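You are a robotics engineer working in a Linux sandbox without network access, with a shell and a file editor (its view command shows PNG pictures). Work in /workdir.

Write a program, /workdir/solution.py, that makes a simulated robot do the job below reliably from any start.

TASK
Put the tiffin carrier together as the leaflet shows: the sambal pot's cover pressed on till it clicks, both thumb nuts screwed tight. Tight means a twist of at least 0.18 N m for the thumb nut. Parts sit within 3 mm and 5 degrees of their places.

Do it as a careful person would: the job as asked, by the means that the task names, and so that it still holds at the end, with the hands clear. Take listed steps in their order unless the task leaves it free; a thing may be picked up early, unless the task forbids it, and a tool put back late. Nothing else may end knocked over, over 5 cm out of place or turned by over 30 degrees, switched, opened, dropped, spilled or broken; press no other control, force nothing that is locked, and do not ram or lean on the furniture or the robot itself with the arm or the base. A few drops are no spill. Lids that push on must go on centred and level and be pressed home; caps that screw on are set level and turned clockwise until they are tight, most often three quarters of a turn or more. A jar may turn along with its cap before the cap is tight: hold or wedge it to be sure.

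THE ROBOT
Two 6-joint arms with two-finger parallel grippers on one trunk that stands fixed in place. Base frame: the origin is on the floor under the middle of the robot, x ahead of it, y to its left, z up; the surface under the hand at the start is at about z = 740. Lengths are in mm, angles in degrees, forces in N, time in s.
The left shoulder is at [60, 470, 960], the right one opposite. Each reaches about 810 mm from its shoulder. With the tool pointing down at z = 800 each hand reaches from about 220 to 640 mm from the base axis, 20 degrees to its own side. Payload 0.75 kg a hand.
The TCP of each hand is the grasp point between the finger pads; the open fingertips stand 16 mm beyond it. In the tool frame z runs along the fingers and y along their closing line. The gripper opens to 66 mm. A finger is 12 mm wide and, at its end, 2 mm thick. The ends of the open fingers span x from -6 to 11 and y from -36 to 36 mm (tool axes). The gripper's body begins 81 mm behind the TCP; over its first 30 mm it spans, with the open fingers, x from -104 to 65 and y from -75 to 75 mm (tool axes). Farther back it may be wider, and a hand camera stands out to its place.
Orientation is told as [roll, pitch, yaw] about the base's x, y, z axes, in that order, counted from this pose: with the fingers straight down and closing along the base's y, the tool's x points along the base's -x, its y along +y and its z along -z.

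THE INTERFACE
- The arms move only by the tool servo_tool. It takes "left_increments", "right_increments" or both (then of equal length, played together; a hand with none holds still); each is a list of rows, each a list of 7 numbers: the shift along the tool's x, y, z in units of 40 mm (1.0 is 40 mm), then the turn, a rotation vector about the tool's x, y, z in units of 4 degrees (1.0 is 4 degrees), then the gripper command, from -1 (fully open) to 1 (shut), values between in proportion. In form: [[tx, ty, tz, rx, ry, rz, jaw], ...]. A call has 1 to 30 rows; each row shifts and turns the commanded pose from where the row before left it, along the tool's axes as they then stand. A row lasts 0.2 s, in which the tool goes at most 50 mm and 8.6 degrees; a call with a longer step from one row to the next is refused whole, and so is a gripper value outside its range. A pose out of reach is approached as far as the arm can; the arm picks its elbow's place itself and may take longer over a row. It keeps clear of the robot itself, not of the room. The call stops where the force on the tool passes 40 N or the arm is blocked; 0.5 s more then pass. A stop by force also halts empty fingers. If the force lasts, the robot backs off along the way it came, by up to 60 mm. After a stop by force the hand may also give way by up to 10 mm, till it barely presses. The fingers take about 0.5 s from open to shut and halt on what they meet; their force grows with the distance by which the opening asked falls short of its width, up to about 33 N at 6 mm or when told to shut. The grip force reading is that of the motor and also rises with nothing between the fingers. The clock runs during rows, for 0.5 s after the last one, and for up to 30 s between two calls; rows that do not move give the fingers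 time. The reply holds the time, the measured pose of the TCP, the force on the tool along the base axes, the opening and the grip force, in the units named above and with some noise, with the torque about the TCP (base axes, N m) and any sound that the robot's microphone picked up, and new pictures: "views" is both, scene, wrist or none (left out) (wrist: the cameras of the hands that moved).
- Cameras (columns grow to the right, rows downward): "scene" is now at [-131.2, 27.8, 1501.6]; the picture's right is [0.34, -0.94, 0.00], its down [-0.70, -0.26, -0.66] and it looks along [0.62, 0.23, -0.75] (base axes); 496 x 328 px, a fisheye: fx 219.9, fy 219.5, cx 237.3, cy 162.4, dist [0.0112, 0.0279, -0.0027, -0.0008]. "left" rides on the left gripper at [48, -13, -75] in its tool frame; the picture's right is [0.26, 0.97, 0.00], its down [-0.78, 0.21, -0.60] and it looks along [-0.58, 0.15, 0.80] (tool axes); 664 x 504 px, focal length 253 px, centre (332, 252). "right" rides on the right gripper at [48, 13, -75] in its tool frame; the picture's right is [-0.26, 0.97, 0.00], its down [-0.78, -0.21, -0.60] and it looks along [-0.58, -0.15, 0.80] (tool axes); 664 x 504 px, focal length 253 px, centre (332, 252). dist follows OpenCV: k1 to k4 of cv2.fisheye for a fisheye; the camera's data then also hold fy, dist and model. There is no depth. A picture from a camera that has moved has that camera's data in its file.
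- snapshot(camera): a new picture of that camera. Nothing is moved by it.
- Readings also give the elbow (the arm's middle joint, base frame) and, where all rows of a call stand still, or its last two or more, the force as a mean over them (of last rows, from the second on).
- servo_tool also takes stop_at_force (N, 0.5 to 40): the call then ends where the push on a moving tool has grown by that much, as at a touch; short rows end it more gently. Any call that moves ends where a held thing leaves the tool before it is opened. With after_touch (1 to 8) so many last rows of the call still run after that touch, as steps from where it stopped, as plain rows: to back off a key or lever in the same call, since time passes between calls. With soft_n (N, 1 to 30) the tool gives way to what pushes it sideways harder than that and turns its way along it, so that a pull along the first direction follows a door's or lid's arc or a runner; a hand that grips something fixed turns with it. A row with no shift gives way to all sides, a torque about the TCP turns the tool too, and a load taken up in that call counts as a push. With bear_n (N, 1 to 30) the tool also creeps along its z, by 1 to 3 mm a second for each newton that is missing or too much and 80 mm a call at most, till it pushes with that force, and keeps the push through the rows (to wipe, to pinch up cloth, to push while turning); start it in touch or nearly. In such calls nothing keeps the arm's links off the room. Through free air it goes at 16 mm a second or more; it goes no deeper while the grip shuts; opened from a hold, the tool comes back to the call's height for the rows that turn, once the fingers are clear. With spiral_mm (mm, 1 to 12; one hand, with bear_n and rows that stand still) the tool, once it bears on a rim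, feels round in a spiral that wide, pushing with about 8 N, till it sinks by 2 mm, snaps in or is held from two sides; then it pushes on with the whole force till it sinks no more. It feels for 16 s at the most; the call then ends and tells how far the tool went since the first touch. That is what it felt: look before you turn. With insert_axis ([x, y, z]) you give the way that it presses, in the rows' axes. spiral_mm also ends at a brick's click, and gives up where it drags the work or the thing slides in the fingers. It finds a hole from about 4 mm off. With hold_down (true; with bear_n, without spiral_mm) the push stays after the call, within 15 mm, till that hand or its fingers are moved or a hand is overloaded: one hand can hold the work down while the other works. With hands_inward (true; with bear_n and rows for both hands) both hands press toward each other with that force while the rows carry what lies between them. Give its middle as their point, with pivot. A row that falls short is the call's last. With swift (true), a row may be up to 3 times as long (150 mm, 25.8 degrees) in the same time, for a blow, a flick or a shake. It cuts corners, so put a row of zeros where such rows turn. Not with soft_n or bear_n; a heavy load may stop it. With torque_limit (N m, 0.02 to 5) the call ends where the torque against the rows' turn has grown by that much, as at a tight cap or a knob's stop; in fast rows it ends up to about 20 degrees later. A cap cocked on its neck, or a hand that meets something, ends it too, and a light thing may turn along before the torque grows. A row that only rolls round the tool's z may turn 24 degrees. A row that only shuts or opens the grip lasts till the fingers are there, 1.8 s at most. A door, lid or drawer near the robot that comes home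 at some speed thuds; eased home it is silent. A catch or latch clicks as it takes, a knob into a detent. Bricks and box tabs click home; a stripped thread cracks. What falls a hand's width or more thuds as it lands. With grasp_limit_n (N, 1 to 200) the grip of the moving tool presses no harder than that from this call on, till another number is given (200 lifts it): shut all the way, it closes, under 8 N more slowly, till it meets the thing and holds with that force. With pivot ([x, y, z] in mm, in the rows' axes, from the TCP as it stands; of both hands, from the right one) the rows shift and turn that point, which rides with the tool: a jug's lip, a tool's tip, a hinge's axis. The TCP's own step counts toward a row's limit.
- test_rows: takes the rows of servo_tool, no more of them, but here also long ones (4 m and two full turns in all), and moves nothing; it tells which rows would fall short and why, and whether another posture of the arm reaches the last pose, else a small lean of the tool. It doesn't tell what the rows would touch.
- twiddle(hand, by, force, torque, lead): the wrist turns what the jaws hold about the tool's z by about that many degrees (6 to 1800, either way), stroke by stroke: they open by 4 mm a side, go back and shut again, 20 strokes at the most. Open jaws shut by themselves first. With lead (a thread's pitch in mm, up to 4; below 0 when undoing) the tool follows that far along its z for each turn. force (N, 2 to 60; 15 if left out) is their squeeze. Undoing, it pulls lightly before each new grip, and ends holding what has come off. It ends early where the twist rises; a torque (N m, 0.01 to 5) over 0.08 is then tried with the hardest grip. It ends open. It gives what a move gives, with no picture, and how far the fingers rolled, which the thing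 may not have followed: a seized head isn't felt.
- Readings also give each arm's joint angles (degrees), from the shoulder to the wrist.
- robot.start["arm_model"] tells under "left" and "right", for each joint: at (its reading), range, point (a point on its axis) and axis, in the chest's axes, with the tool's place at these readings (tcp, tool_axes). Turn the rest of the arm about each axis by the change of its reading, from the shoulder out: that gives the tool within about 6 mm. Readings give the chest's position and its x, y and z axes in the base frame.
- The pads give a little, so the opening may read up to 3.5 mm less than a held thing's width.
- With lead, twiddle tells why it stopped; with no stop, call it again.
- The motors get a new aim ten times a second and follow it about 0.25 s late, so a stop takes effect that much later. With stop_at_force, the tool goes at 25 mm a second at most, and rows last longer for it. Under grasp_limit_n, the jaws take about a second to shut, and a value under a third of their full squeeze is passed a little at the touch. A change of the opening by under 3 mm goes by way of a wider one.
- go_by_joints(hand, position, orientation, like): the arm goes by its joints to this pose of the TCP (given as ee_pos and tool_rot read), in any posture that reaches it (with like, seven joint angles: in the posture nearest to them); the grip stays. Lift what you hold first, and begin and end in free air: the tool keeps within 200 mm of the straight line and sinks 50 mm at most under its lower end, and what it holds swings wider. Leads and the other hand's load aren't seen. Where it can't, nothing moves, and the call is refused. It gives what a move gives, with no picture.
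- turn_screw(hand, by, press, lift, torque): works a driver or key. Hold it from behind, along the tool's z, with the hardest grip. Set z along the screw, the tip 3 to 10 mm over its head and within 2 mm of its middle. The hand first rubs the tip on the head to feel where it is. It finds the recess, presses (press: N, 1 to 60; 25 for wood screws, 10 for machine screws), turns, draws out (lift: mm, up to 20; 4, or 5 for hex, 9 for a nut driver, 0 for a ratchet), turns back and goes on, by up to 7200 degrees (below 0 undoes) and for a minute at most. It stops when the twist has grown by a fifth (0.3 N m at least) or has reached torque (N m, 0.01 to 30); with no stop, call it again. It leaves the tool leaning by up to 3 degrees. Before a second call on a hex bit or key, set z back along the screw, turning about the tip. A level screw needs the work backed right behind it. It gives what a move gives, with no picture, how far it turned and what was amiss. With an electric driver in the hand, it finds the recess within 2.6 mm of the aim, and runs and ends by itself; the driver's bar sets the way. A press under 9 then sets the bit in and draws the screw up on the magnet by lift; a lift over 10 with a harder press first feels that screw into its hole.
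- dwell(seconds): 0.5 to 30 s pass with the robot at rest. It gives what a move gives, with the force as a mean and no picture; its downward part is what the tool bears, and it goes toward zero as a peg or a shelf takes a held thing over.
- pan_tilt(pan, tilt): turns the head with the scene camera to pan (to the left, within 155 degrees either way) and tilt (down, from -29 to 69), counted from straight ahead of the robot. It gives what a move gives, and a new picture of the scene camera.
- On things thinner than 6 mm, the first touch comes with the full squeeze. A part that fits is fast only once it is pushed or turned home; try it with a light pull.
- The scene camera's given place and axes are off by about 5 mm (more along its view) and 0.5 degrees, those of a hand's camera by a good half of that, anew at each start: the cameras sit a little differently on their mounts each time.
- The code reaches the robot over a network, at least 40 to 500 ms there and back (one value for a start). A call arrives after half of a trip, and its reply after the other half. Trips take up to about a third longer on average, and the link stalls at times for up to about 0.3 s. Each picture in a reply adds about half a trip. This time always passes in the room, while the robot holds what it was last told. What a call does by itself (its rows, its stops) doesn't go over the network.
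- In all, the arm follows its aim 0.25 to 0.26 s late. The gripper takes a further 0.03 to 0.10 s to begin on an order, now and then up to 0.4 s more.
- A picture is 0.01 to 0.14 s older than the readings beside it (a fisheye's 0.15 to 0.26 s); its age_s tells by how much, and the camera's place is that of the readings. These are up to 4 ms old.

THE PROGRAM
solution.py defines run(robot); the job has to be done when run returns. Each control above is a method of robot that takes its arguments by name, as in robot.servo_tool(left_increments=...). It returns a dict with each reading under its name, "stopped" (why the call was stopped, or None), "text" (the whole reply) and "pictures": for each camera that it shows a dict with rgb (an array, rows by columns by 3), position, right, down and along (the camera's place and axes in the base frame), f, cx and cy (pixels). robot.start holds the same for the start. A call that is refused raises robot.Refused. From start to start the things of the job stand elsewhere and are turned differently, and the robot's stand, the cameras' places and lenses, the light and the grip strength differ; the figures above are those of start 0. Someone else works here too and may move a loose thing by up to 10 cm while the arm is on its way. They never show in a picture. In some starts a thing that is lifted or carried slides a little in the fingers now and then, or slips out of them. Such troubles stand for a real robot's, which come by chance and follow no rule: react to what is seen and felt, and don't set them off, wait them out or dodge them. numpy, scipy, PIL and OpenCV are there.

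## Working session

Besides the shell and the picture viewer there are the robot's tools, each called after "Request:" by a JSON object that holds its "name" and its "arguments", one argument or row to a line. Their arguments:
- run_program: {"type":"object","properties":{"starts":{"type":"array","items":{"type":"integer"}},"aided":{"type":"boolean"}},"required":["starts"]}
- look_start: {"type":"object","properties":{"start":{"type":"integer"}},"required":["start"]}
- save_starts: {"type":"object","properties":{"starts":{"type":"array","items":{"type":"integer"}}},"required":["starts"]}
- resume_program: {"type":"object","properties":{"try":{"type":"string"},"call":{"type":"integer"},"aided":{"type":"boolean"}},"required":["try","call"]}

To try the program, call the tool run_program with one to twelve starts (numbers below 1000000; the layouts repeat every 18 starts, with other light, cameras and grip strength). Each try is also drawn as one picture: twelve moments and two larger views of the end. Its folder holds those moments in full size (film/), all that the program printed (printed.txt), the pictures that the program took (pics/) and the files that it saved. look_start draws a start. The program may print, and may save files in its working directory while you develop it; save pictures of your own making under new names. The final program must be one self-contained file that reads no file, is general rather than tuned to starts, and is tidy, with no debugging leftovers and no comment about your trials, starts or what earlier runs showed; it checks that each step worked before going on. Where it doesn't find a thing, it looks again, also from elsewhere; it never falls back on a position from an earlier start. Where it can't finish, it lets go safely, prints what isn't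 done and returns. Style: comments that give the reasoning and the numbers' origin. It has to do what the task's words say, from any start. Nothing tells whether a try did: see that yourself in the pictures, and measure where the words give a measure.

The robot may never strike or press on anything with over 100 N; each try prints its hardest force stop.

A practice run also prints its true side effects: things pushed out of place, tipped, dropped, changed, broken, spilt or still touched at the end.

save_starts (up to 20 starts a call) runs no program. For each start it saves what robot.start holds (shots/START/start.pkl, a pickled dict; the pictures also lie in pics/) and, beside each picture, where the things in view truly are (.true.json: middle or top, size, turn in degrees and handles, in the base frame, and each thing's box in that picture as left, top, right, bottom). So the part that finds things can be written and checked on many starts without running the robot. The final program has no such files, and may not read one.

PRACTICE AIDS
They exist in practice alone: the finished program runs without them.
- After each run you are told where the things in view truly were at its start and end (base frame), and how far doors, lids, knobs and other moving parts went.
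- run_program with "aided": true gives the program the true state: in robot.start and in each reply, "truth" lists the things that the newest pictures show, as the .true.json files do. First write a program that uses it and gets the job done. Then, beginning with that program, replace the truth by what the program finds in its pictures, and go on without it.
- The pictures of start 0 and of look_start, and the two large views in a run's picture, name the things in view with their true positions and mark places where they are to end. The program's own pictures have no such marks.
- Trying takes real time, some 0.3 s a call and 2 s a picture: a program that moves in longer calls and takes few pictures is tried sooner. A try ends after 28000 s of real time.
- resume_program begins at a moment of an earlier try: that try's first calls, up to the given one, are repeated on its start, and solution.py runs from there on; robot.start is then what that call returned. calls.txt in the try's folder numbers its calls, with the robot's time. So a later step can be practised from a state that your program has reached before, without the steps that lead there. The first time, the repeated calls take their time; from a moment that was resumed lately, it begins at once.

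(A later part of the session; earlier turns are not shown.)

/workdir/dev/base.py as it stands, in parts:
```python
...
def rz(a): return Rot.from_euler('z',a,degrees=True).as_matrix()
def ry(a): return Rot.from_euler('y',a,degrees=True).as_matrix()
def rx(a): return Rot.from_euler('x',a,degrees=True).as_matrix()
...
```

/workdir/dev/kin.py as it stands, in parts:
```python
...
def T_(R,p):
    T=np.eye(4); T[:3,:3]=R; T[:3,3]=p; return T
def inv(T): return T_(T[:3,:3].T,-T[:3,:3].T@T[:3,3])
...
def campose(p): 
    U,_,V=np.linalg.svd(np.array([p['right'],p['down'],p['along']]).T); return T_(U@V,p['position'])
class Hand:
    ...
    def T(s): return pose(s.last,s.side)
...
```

```bash
cd /workdir; cat $(ls -d runs/* | tail -1)/printed.txt | cut -c1-200
```

```text
[-60.38  16.13 -23.97  -0.06  99.15 -60.19] [60.4, 16.1, 0.0, 66.1, 0.1, 99.1, 60.2]
[[  0.26  -0.78  -0.58  48.47]
 [  0.97   0.21   0.15 -12.73]
 [  0.    -0.6    0.8  -74.87]
 [  0.     0.     0.     1.  ]]
[42.12 13.95 -3.9   0.   81.15 41.81] [42.1, 14.0, 0.0, 86.0, 0.0, 81.3, 41.8]
[[ -0.26  -0.78  -0.58  49.12]
 [  0.97  -0.2   -0.15  12.3 ]
 [  0.    -0.6    0.8  -75.42]
 [  0.     0.     0.     1.  ]]
0.15 [-0.05 -0.33  0.57 -0.58 -0.01 -0.07] [-8.3, 6.7, -3.2]
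0.15 [-0.19 -0.12  0.19 -0.41  0.11 -0.19] [-6.9, 5.5, -2.7]
0.15 [-0.21 -0.03  0.04 -0.56  0.35 -0.2 ] [-8.6, 5.3, -1.9]
0.15 [-0.15 -0.12  0.03 -0.71 -0.14 -0.04] [-2.4, 1.2, -0.2]
0.15 [-0.27 -0.24 -0.2  -0.46  0.21 -0.14] [-4.7, 3.2, -0.8]
0.15 [-0.13 -0.47 -0.13 -0.54 -0.15 -0.1 ] [1.2, -2.9, 3.3]
0.15 [-0.31 -0.51 -0.06 -0.38 -0.38 -0.27] [1.1, -1.8, 3.2]
0.15 [-0.33 -0.32 -0.28 -0.5  -0.02 -0.27] [-0.5, -0.9, 2.6]
0.15 [-0.17 -0.36 -0.12 -0.69  0.12 -0.08] [-4.4, 2.0, 0.4]
0.15 [-0.26 -0.15 -0.37 -0.49  0.24 -0.15] [-5.4, 2.8, 0.0]
-0.15 [-0.09 -0.01 -0.19 -0.49  0.25  0.02] [-2.1, 1.2, -0.1]
-0.15 [ 0.05  0.13 -0.01 -0.33 -0.12  0.23] [1.7, -1.5, 1.6]
-0.15 [ 0.21  0.26  0.17 -0.22  0.24  0.4 ] [-6.8, 5.9, -3.3]
-0.15 [ 0.34  0.42  0.27 -0.51  0.33  0.51] [-5.7, 5.7, -4.3]
-0.15 [ 0.35  0.58  0.36 -0.38 -0.1   0.4 ] [4.9, -2.9, 1.5]
-0.15 [ 0.22  0.71  0.51 -0.16 -0.37  0.26] [5.4, -4.2, -0.3]
-0.15 [ 0.12  0.91  0.39 -0.    0.15  0.17] [1.0, 0.3, -2.8]
-0.15 [ 0.31  1.09  0.32 -0.46  0.12  0.33] [-0.6, 0.7, -2.5]
-0.15 [ 0.25  1.24  0.2  -0.29  0.19  0.26] [0.4, 1.1, -2.2]
-0.15 [ 0.26  1.31  0.21 -0.33  0.15  0.26] [2.0, -1.6, -3.1]
-0.15 [ 0.24  1.41  0.3  -0.29  0.06  0.24] [2.9, -1.4, -3.0]
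-0.15 [ 0.32  1.4   0.36 -0.41 -0.15  0.3 ] [2.7, -2.1, -2.7]
-0.15 [ 0.2   1.42  0.3  -0.21  0.11  0.18] [3.2, -2.0, -2.3]
-0.15 [ 0.3   1.17  0.46 -0.21 -0.12  0.18] [3.5, -2.1, -2.4]
-0.15 [ 0.17  1.41  0.05 -0.13  0.44  0.04] [-0.7, 0.9, -4.1]
-0.15 [ 0.2   1.18  0.16 -0.36 -0.1   0.06] [7.6, -4.3, 0.4]
-0.15 [ 0.26  1.21  0.32 -0.42  0.12  0.1 ] [4.4, -3.5, -0.3]
-0.15 [ 0.25  1.34  0.39 -0.28  0.22  0.1 ] [0.1, 0.9, -4.8]
-0.15 [ 0.36  1.04  0.38 -0.28 -0.08  0.22] [8.9, -6.3, 1.3]
-0.15 [ 0.45  1.14  0.52 -0.34  0.21  0.3 ] [0.6, 0.2, -2.8]
0.15 [ 0.27  0.88  0.46 -0.43 -0.14  0.02] [3.1, -1.9, -2.9]
0.15 [ 0.13  0.73  0.22 -0.44 -0.2  -0.11] [7.1, -6.6, 2.3]
0.15 [-0.01  0.55  0.15 -0.48  0.09 -0.26] [0.2, -0.2, -0.4]
0.15 [-0.16  0.39  0.24 -0.56 -0.22 -0.31] [1.9, -2.8, 0.5]
0.15 [-0.25  0.3  -0.04 -0.55 -0.04 -0.39] [-0.3, -1.3, 0.2]
0.15 [-0.21  0.04  0.13 -0.33 -0.21 -0.34] [1.3, -1.7, 0.7]
0.15 [-0.21 -0.09  0.11 -0.38 -0.02 -0.35] [-3.6, 2.2, -0.2]
0.15 [-0.03 -0.23 -0.04 -0.53 -0.17 -0.16] [-1.3, 0.5, 1.4]
0.15 [-0.15 -0.01 -0.28 -0.42  0.02 -0.18] [-4.9, 3.5, -0.2]
0.15 [-0.06 -0.18 -0.09 -0.55 -0.31 -0.18] [0.5, -1.6, 2.0]
0.15 [-0.19 -0.02 -0.22 -0.4   0.09 -0.2 ] [-6.2, 5.2, -1.0]
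0.15 [-0.23  0.03 -0.43 -0.53  0.09 -0.24] [-6.0, 4.9, -1.1]
0.15 [-0.11  0.   -0.38 -0.71 -0.02 -0.12] [-0.8, 1.3, 1.1]
0.15 [-0.11 -0.01 -0.35 -0.56  0.27 -0.  ] [-5.5, 3.4, -0.3]
0.15 [-0.1  -0.02  0.12 -0.67 -0.37 -0.08] [4.4, -4.9, 2.7]
time 32.230451345443726
0 left green tiffin tier 0 0 [-0.04 -0.15 -0.44 -0.52 -0.21  0.13]
1 left green tiffin tier -80 -25 [ 0.07 -0.24 -0.3  -0.84  0.41  0.53]
2 left green tiffin tier 80 -25 [-0.12 -0.83 -0.38 -0.97  0.18  0.71]
skip green tiffin tier 0 -40
3 left yellow tiffin tier 0 0 [-0.05 -0.23 -0.44 -0.78  0.37 -0.03]
4 left yellow tiffin tier -80 -25 [-0.01  0.23 -0.35 -0.84 -0.04  0.38]
5 left yellow tiffin tier 80 -25 [ 0.31  0.07 -1.05 -0.85 -0.02  0.95]
skip yellow tiffin tier 0 -40
skip tier divider 0 0
6 left tier divider -80 -25 [-0.13 -0.36 -0.6  -0.5   0.28  0.12]
skip tier divider 80 -25
skip tier divider 0 -40
skip sambal pot 0 0
7 left sambal pot -80 -25 [-0.29  0.25 -0.88 -0.42  0.25 -0.19]
skip sambal pot 80 -25
skip sambal pot 0 -40
skip thumb nut 0 0
skip thumb nut -80 -25
skip thumb nut 80 -25
skip thumb nut 0 -40
skip tiffin frame 0 0
skip tiffin frame -80 -25
skip tiffin frame 80 -25
8 left tiffin frame 0 -40 [ 0.17  0.84 -0.23 -0.1  -0.11  0.37]
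skip pink tiffin tier 0 0
skip pink tiffin tier -80 -25
skip pink tiffin tier 80 -25
skip pink tiffin tier 0 -40
9 right tiffin lid 0 0 [ 0.49 -0.53 -0.15  0.62 -0.02  0.05]
10 right tiffin lid -80 -25 [-0.26 -0.29 -0.6   0.66 -0.14 -0.66]
11 right tiffin lid 80 -25 [ 0.02 -0.14 -0.41  0.53  0.41 -0.19]
skip tiffin lid 0 -40
skip tiffin handle 0 0
12 right tiffin handle -80 -25 [-0.25  0.1  -0.73  0.93 -0.03 -0.61]
13 right tiffin handle 80 -25 [ 0.21  0.67 -1.52  0.71  0.88  0.22]
14 right tiffin handle 0 -40 [  0.08  -0.57  -0.36  14.37   0.73 -13.42]
skip sambal pot cover 0 0
skip sambal pot cover -80 -25
skip sambal pot cover 80 -25
skip sambal pot cover 0 -40
15 right tiffin frame 0 0 [-0.09 -0.19  0.27 -0.1   0.22 -0.19]
16 right tiffin frame -80 -25 [-0.22  0.03 -0.13 -0.    0.23 -0.6 ]
17 right tiffin frame 80 -25 [ 0.25  1.27 -0.52 -0.12  0.56  0.46]
18 right tiffin frame 0 -40 [-0.07  0.47 -0.54 -0.69  0.59  0.61]
time 179.14907026290894
```

```bash
cd /workdir; cat > dev/mont.py <<'E'
import sys,pickle,numpy as np,cv2
def mont(ims,cols,out='/tmp/m.png',scale=1,labels=None):
    ims=[cv2.resize(np.ascontiguousarray(i),None,fx=scale,fy=scale,interpolation=cv2.INTER_CUBIC if scale>1 else cv2.INTER_AREA) for i in ims]
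    h=max(i.shape[0] for i in ims);w=max(i.shape[1] for i in ims); rows=-(-len(ims)//cols)
    W=np.zeros((rows*h,cols*w,3),np.uint8)
    for k,i in enumerate(ims):
        if i.ndim==2: i=np.dstack([i]*3)
        i=i.copy()
        if labels is not None: cv2.putText(i,str(labels[k]),(4,16),0,.55,(0,255,255),1,cv2.LINE_AA)
        W[k//cols*h:k//cols*h+i.shape[0],k%cols*w:k%cols*w+i.shape[1]]=i
    cv2.imwrite(out,W[...,::-1])
E
python3 -c "
import sys; sys.path.insert(0,'dev')
from mont import *
S=pickle.load(open('runs/004_start4/log.pkl','rb'))['shots']
ids=[0,1,2,3,4,6,7,8,9]
mont([S[i]['pic']['rgb'] for i in ids],3,labels=ids)
ids=[10,11,12,13,14,15,16,17,18]
mont([S[i]['pic']['rgb'] for i in ids],3,'/tmp/m2.png',labels=ids)
"
```

```text
(no output)
```

View /tmp/m.png

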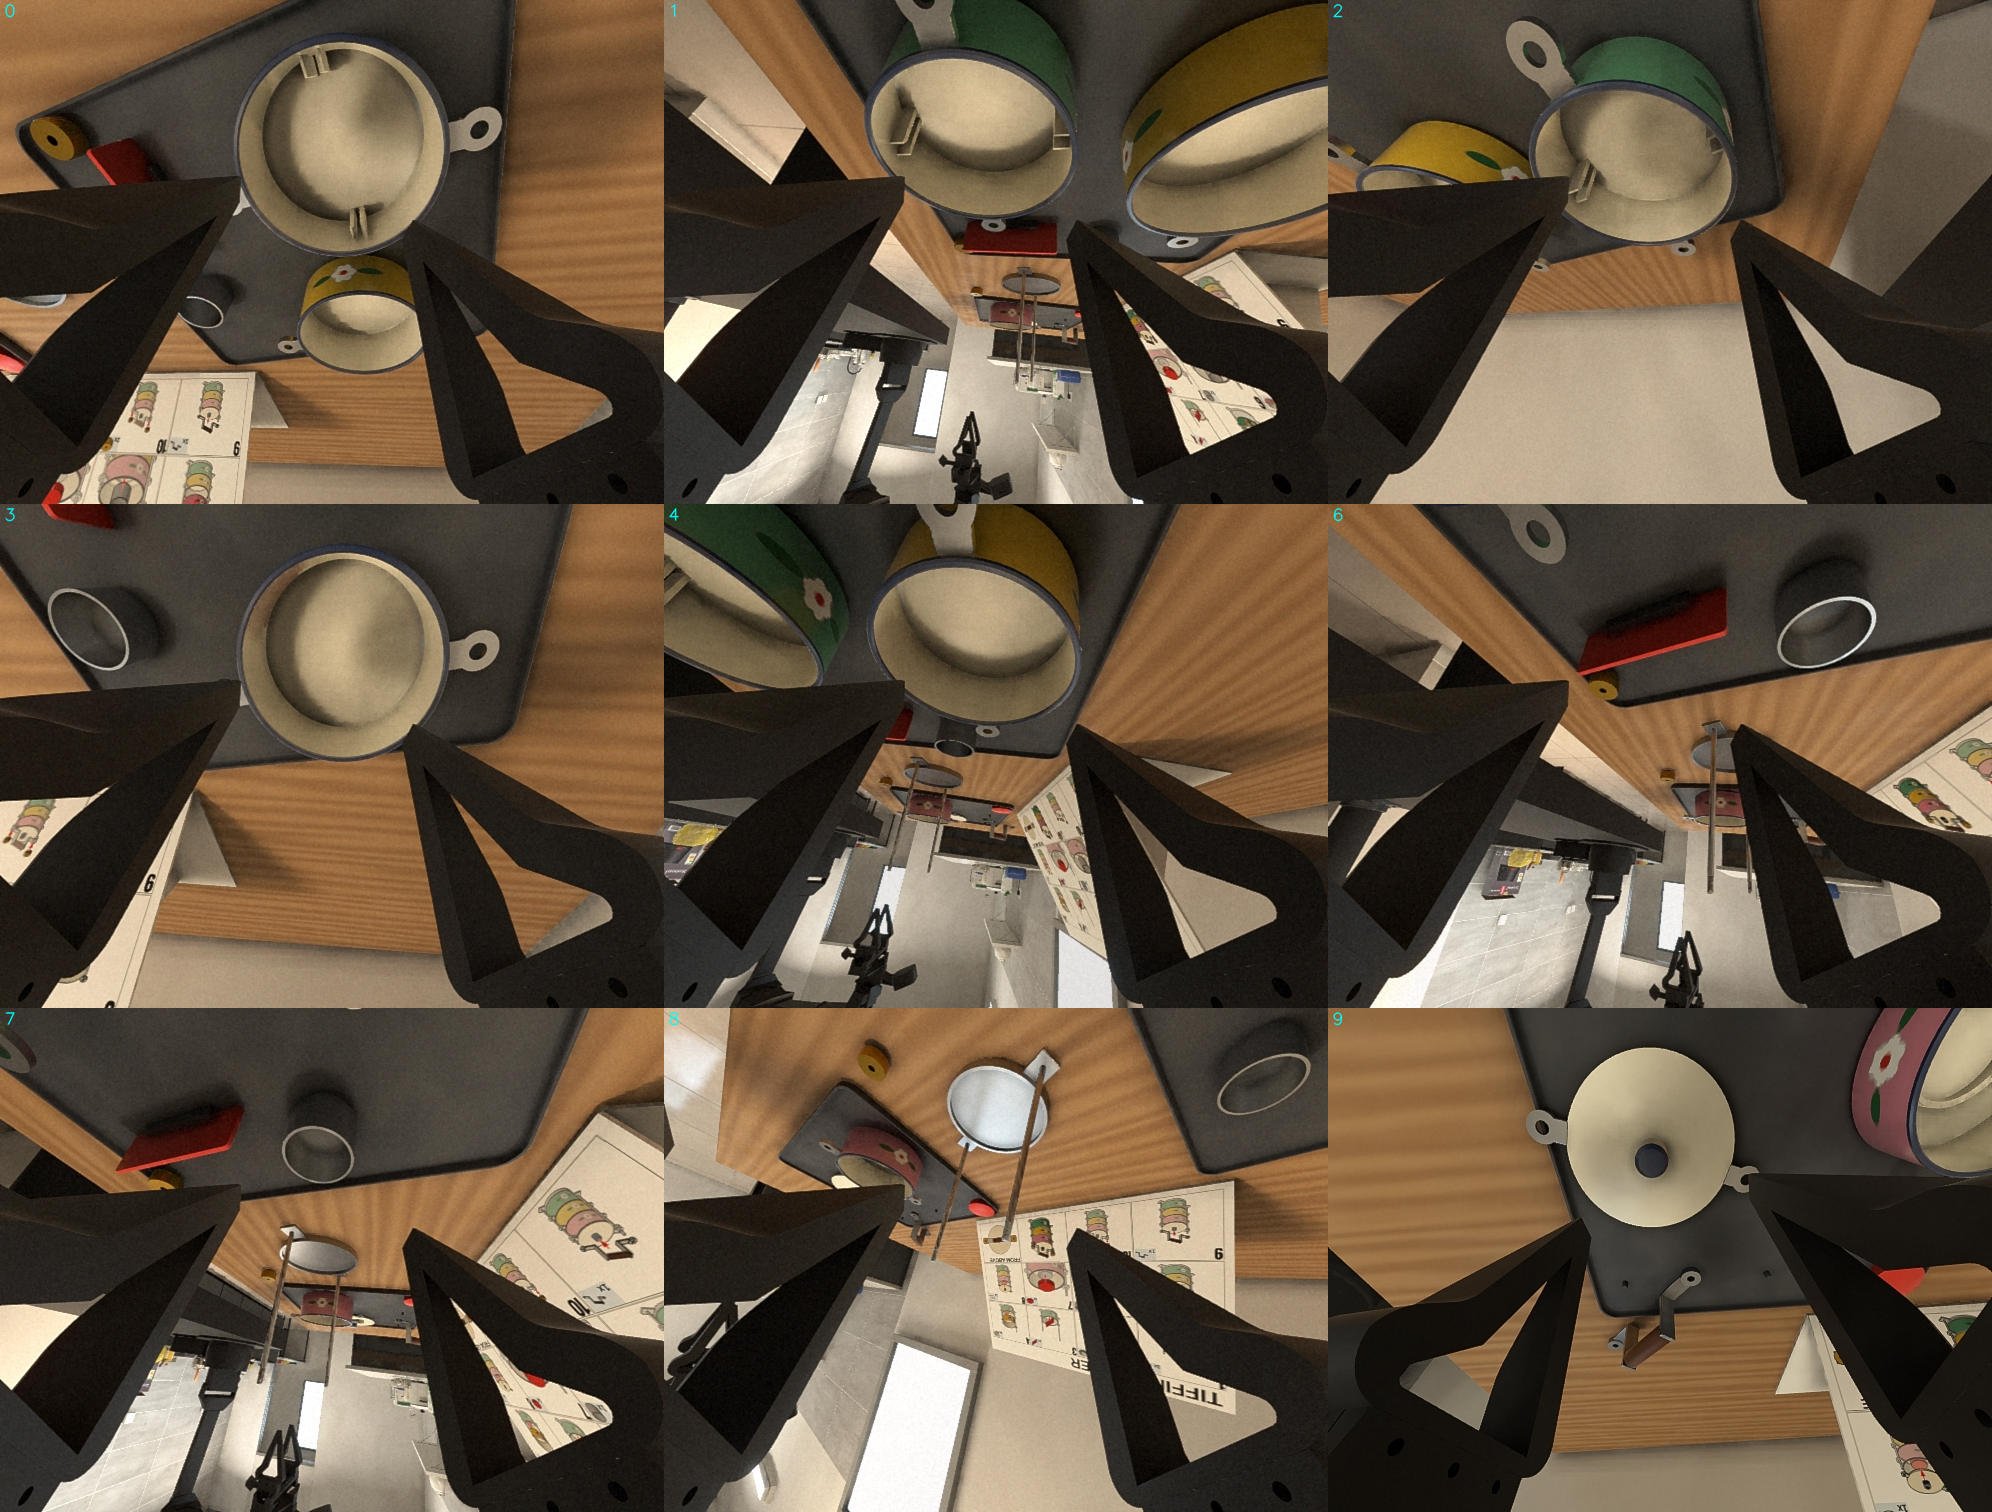

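View /tmp/m2.png

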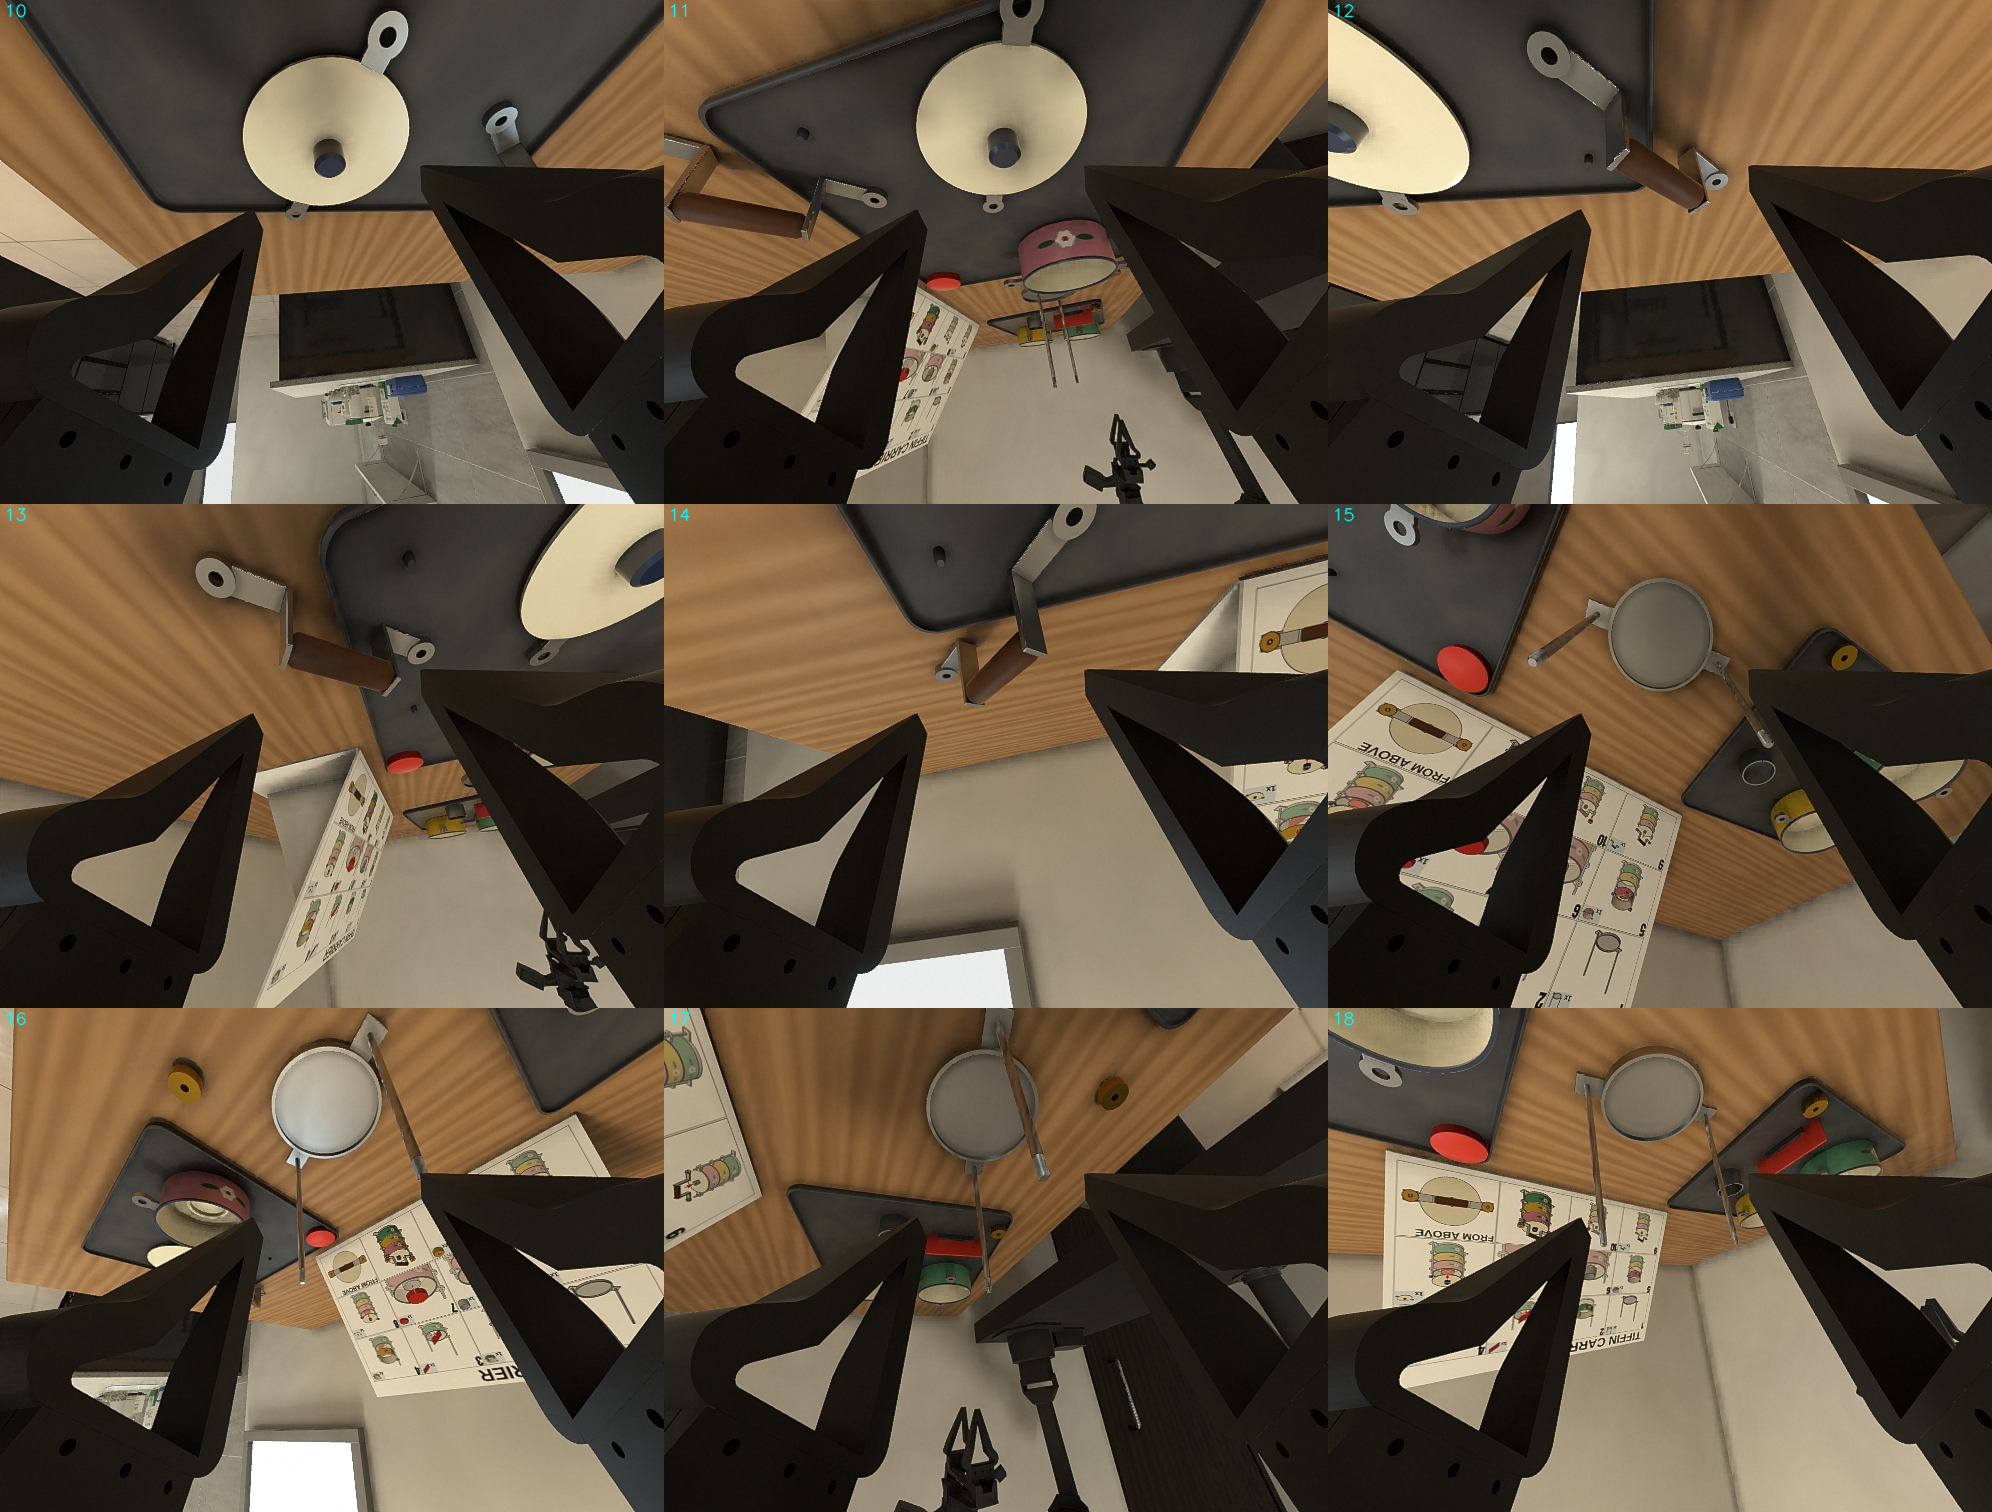

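```bash
cd /workdir; python3 -c "
import sys; sys.path.insert(0,'dev')
from mont import *
S=pickle.load(open('runs/004_start4/log.pkl','rb'))['shots']
def c(i,x,y,r=55): 
    im=S[i]['pic']['rgb']; y0=max(0,y-r); x0=max(0,x-r); im=im[y0:y0+2*r,x0:x0+2*r]; return (255*(im/255.)**.7).astype(np.uint8)
L=[(0,470,130),(0,315,70),(1,245,130),(2,215,60),(13,235,80),(13,400,160),(12,240,70),(12,360,170),(17,370,140),(15,215,140),(16,370,40),(6,385,130),(16,185,75),(0,60,135),(10,375,45),(14,300,170)]
mont([c(*l) for l in L],4,scale=4,labels=[l[0] for l in L])
"
```

```text
(no output)
```

View /tmp/m.png

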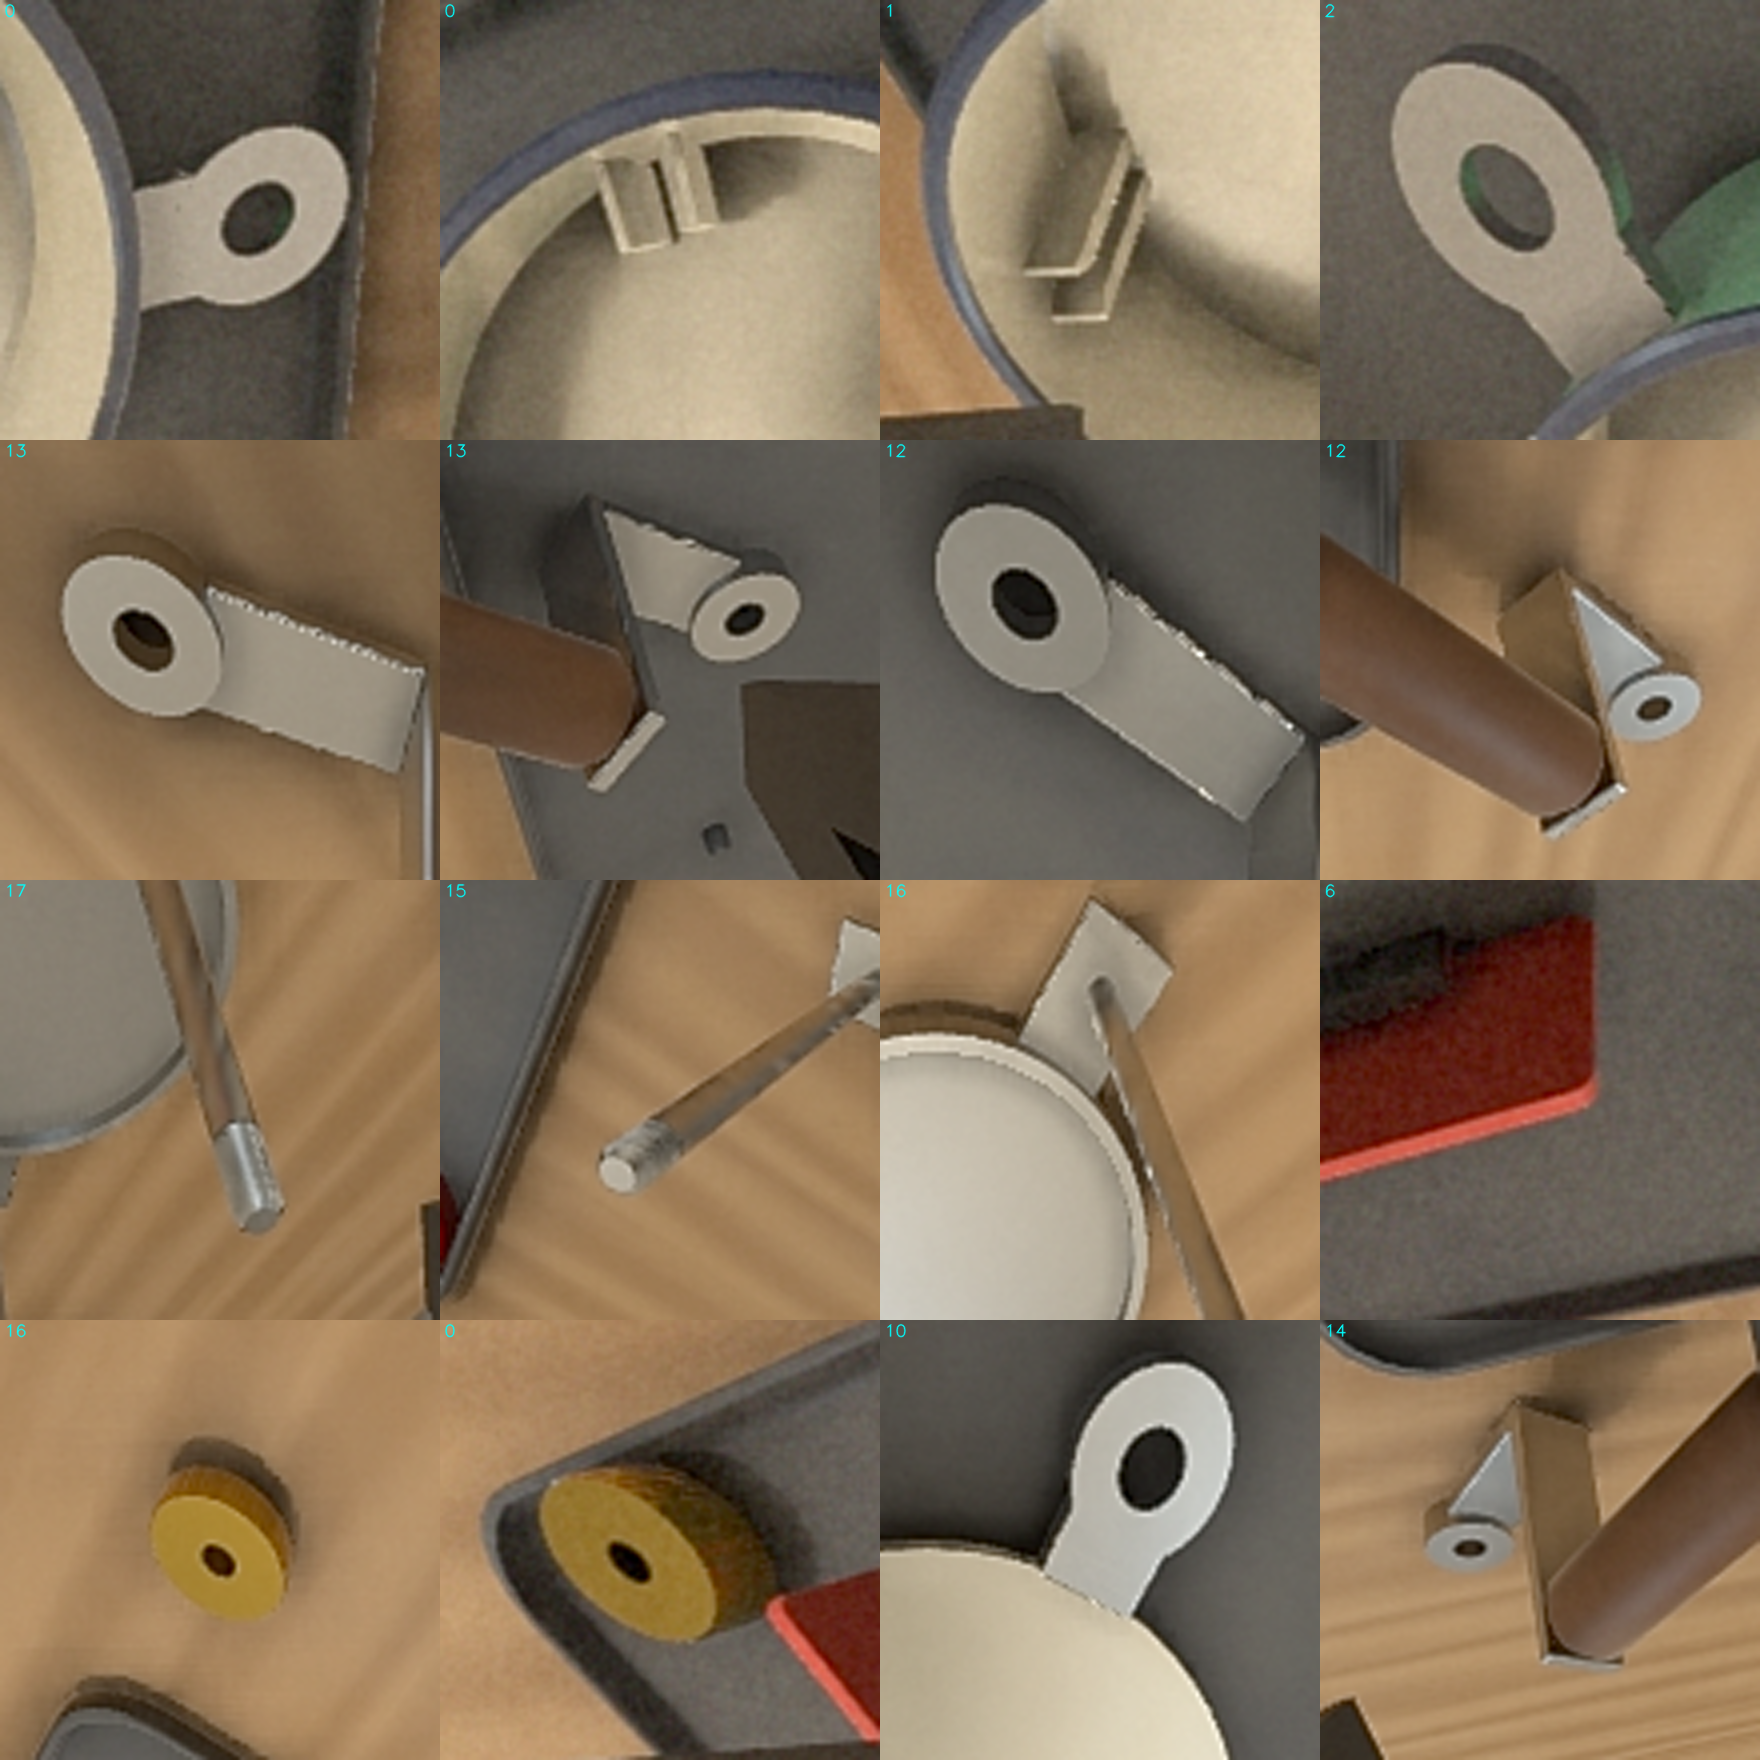

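```bash
cd /workdir; cat > dev/geo.py <<'E'
"""dev: parametric multi-view edge fitting to measure parts"""
from kin import *
from mont import mont
from scipy.optimize import least_squares
F=252.8; C=np.array([331.5,251.5])
def se3(v): return T_(Rot.from_rotvec(v[3:]).as_matrix(),v[:3])
def tf(T,P): return P@T[:3,:3].T+T[:3,3]
def proj(P): return C+F*P[...,:2]/np.maximum(P[...,2:],1)
def ring(cx,cy,z,r,n=40,a0=0,a1=360,pol=0):
    a=np.radians(a0+(a1-a0)*(np.arange(n)+.5)/n); o=np.c_[np.cos(a),np.sin(a),0*a]
    return np.c_[[cx,cy,z]+r*o,np.c_[-o[:,1],o[:,0],0*a],o,np.full(n,pol)]
def line(a,b,n=8,out=(0,0,1),pol=0):
    a=np.array(a,float);b=np.array(b,float); t=((np.arange(n)+.5)/n)[:,None]; d=(b-a)/np.linalg.norm(b-a)
    return np.c_[a+(b-a)*t,np.tile(d,(n,1)),np.tile(out,(n,1)),np.full(n,pol)]
def tube(a,b,r,eye,n=8,pol=0):
    a=np.array(a,float);b=np.array(b,float); d=(b-a)/np.linalg.norm(b-a); v=eye-a; v=v-d*(v@d); L=np.linalg.norm(v); v/=L; u=np.cross(d,v)
    c=min(r/L,.999); out=[]
    for s in (1,-1):
        o=c*v+s*np.sqrt(1-c*c)*u; out.append(line(a+r*o,b+r*o,n,o,pol))
    return np.vstack(out)
def hidden(P,eye,walls=(),plates=(),boxes=(),eps=.6):
    D=eye-P; L=np.linalg.norm(D,axis=1); D=D/L[:,None]; h=np.zeros(len(P),bool)
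    for cx,cy,r,z0,z1 in walls:
        o=P[:,:2]-[cx,cy]; a=(D[:,:2]**2).sum(1)+1e-12; b=(o*D[:,:2]).sum(1); q=b*b-a*((o*o).sum(1)-r*r); s=np.sqrt(np.maximum(q,0))
        for t in ((-b-s)/a,(-b+s)/a):
            z=P[:,2]+t*D[:,2]; h|=(q>0)&(t>eps)&(t<L)&(z>z0)&(z<z1)
    for cx,cy,z,r0,r1 in plates:
        t=(z-P[:,2])/(D[:,2]+1e-12); rr=np.linalg.norm(P[:,:2]+t[:,None]*D[:,:2]-[cx,cy],axis=1); h|=(t>eps)&(t<L)&(rr>r0)&(rr<r1)
    for lo,hi in boxes:
        t0=(np.array(lo)-P)/(D+1e-12);t1=(np.array(hi)-P)/(D+1e-12); a=np.minimum(t0,t1).max(1); b=np.maximum(t0,t1).min(1); h|=(b>np.maximum(a,0)+eps)&(a<L)
    return h
def samp(im,xy): 
    sh=xy.shape[:-1]; xy=xy.reshape(sh[0],-1,2).astype(np.float32); return cv2.remap(im,xy[...,0],xy[...,1],cv2.INTER_LINEAR,borderMode=cv2.BORDER_REPLICATE).reshape(*sh,-1)
def img2(E,T):
    Pc=tf(T,E[:,:3]); u=proj(Pc); t=proj(tf(T,E[:,:3]+.2*E[:,3:6]))-u; t/=np.linalg.norm(t,axis=1)[:,None]+1e-9; n=np.c_[-t[:,1],t[:,0]]
    o=proj(tf(T,E[:,:3]+.2*E[:,6:9]))-u; n*=np.where((o*n).sum(1)<0,-1,1)[:,None]
    return u,t,n,Pc[:,2]
def search(im,u,t,n,pol,w):
    s=np.arange(-w-1,w+1.01,.5); pr=samp(im,u[:,None,None]+s[None,:,None,None]*n[:,None,None]+np.array([-1,0,1.])[None,None,:,None]*t[:,None,None]).mean(2)
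    g=pr[:,2:]-pr[:,:-2]; m=np.linalg.norm(g,axis=2); lum=g.sum(2); m=np.where(pol[:,None]*lum<0,0,m); s=s[1:-1]
    pk=(m[:,1:-1]>=m[:,2:])&(m[:,1:-1]>m[:,:-2]); sc=np.where(pk,np.sqrt(m[:,1:-1])*np.exp(-.5*(s[1:-1]/w)**2),0); k=sc.argmax(1)+1; i=np.arange(len(u))
    a,b,c=m[i,k-1],m[i,k],m[i,k+1]; d=s[k]+.5*np.clip(.5*(a-c)/(a-2*b+c-1e-9),-1,1)
    return d,np.where(sc.max(1)>0,b,0)
def fmask(side):
    m=np.ones((504,664),np.uint8)
    A=[[(0,190),(243,172),(243,205),(85,504),(0,504)],[(408,216),(420,218),(600,315),(664,335),(664,504),(440,504),(400,235)]]
    for a in A:
        a=np.array(a)
        if side=='right': a=np.c_[663-a[:,0],a[:,1]-8]
        cv2.fillPoly(m,[a],0)
    return cv2.erode(m,np.ones((9,9)),borderValue=0)
def prep(rgb): return cv2.GaussianBlur(255*(rgb.astype(np.float32)/255)**.8,(0,0),.7)
def visible(E,T,occ,mask):
    eye=inv(T)[:3,3]; u,t,n,z=img2(E,T); ui=np.round(u).astype(int); ins=(ui[:,0]>=0)&(ui[:,0]<664)&(ui[:,1]>=0)&(ui[:,1]<504)&(z>5)
    v=ins.copy(); v[ins]=mask[ui[ins,1],ui[ins,0]]>0
    return v&~hidden(E[:,:3],eye,*occ)
def coarse(im,model,p,T,mask,rng=40):
    E,occ=model(p,inv(T)[:3,3]); E=E[~hidden(E[:,:3],inv(T)[:3,3],*occ)]
    g=cv2.GaussianBlur(im,(0,0),1.5); gx=cv2.Sobel(g,-1,1,0)/8; gy=cv2.Sobel(g,-1,0,1)/8
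    best=(-1,T)
    for sc in (.9,.95,1,1.05,1.1):
      for ro in (-4,0,4):
        T1=T.copy(); T1[:3,3]*=sc; T1[:3,:3]=T1[:3,:3]@rz(ro)
        for ax in np.arange(-8,8.1,.7):
            for ay in np.arange(-8,8.1,.7):
                T2=T_(rx(ax)@ry(ay),[0,0,0])@T1
                if ax==-8 and ay==-8: _,t,n,_=img2(E,T1)
                u=proj(tf(T2,E[:,:3])); ui=np.clip(np.round(u).astype(int),0,[663,503]); 
                v=gx[ui[:,1],ui[:,0]]*n[:,:1]+gy[ui[:,1],ui[:,0]]*n[:,1:]; m=np.linalg.norm(v,axis=1)*(v.sum(1)*E[:,9]>=0)*mask[ui[:,1],ui[:,0]]
                s=np.sqrt(m).sum()
                if s>best[0]: best=(s,T2)
    return best[1]
def fit(views,model,p,free,ws=(5,4,3,2,2,1.5,1.5),prior=None):
    """views: dict(im,mask,T) T=cam<-obj"""
    p=dict(p)
    for it,w in enumerate(ws):
        fr=free if it>=2 else []
        obs=[]
        for v in views:
            eye=inv(v['T'])[:3,3]; E,occ=model(p,eye); vis=visible(E,v['T'],occ,v['mask']); u,t,n,z=img2(E,v['T'])
            d,m=search(v['im'],u,t,n,E[:,9],w); vis&=m>2.5; obs.append((vis,u+d[:,None]*n,n,np.minimum(m/12,1)**.5)); v['obs']=obs[-1]
        def res(x):
            q=dict(p); q.update(zip(fr,x[:len(fr)])); r=[.05*(x[:len(fr)]-[p[k] for k in fr])]
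            for i,(v,(vis,y,n,wt)) in enumerate(zip(views,obs)):
                dx=x[len(fr)+6*i:][:6]; T=v['T']@se3(dx); E,_=model(q,inv(T)[:3,3]); r.append((wt*((proj(tf(T,E[:,:3]))-y)*n).sum(1))[vis]); r.append(dx*[.02,.02,.02,2,2,2])
            return np.concatenate(r)
        s=least_squares(res,np.r_[[p[k] for k in fr],np.zeros(6*len(views))],loss='cauchy',f_scale=max(.3,w/5),x_scale='jac',max_nfev=10)
        p.update(zip(fr,s.x[:len(fr)]))
        for i,v in enumerate(views): v['T']=v['T']@se3(s.x[len(fr)+6*i:][:6])
    cov=np.linalg.pinv(s.jac.T@s.jac)*.1
    print('rms',np.median(np.abs(s.fun))*1.48,' '.join('%s=%.2f(%.2f)'%(k,p[k],np.sqrt(cov[i,i])) for i,k in enumerate(free)))
    return p
def draw(v,model,p,S=3,pad=12):
    E,occ=model(p,inv(v['T'])[:3,3]); vis=visible(E,v['T'],occ,v['mask']); u=proj(tf(v['T'],E[:,:3]))[vis]
    lo=np.maximum(u.min(0).astype(int)-pad,0); hi=np.minimum(u.max(0).astype(int)+pad,[664,504]); S=620/(hi-lo).max()
    im=cv2.resize((255*(v['rgb'][lo[1]:hi[1],lo[0]:hi[0]]/255.)**.7).astype(np.uint8),None,fx=S,fy=S,interpolation=cv2.INTER_CUBIC)
    for x in (u-lo+.5)*S-.5: cv2.circle(im,tuple(np.round(x*16).astype(int)),20,(255,0,255),-1,cv2.LINE_AA,4)
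    return im
def objT(x): 
    R=rz(x['yaw']); return T_(R,np.array(x['centre'][:2]+[x['foot_top_z'][0]]))
def mkview(s,name,k=0):
    x=[t for t in s['truth'] if t['name']==name][k]; O=objT(x)
    return dict(rgb=s['pic']['rgb'],im=prep(s['pic']['rgb']),mask=fmask(s['side']),T=inv(campose(s['pic']))@O,O=O,s=s)
def err(v):
    Ct=v['O']@inv(v['T']); Cr=campose(v['s']['pic']); Tt=Ct@inv(Cr)@v['s']['T']
    return np.r_[Tt[:3,3]-v['s']['T'][:3,3],Rot.from_matrix(Ct[:3,:3]@Cr[:3,:3].T).as_rotvec(degrees=True)]
E
cat > /tmp/t.py <<'E'
import sys; sys.path.insert(0,'/workdir/dev')
from geo import *
S=pickle.load(open('runs/004_start4/log.pkl','rb'))['shots']
def tier(p,eye):
    E=[ring(0,0,p['zi'],p['ri'],60,pol=-1),ring(0,0,p['zo'],p['ro'],60),ring(0,0,p['zf'],p['rf'],40),ring(0,0,p['zb'],p['rb'],40),tube([0,0,10],[0,0,42],p['rb'],eye)]
    for s in (1,-1):
        E+=[ring(s*p['ex'],0,p['ez'],p['er'],24,*((-125,125) if s>0 else (55,305)),pol=-1),ring(s*p['ex'],0,p['ez'],p['eh'],20,pol=1)]
        for t in (1,-1): E.append(line([s*55,t*p['ew'],p['ez']],[s*60,t*p['ew'],p['ez']],4,(0,t,0),-1))
    return np.vstack(E),([(0,0,p['ri']+.6,3,48)],[(0,0,49.5,p['ri']+.8,p['ro']-.8)],[])
p=dict(zi=49.,ri=51.8,zo=49.5,ro=55,zf=2,rf=52,zb=3,rb=54,ex=68,ez=46,er=10.5,eh=4.5,ew=7.5)
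V=[mkview(S[i],S[i]['name']) for i in range(6)]
for v in V: v['T']=coarse(v['im'],tier,p,v['T'],v['mask'])
p=fit(V,tier,p,['zi','ri','ro','zf','rf','zb','rb','ez','er','eh','ew'])
for v in V: print(err(v))
mont([draw(v,tier,p) for v in V],3)
E
time python3 /tmp/t.py
```

```text
rms 0.3965283546134047 zi=47.85(0.07) ri=51.21(0.04) ro=54.26(0.03) zf=0.03(0.14) rf=52.07(0.05) zb=5.49(0.17) rb=53.71(0.04) ez=46.37(0.06) er=9.45(0.02) eh=3.94(0.02) ew=6.80(0.04)
[-0.98  1.85 -1.7  -3.42  1.33  2.67]
[ 7.3  -5.13  0.45 -3.65  0.88  3.08]
[-5.05 11.2  -8.11 -1.14  2.6   3.81]
[-2.08  2.99 -2.39 -4.59  0.95  0.22]
[ 7.46 -2.94  1.11 -4.13  0.72  2.4 ]
[-4.3   9.59 -9.38 -2.24  2.68  3.16]
real	0m25.918s
user	0m31.733s
sys	0m0.352s
```

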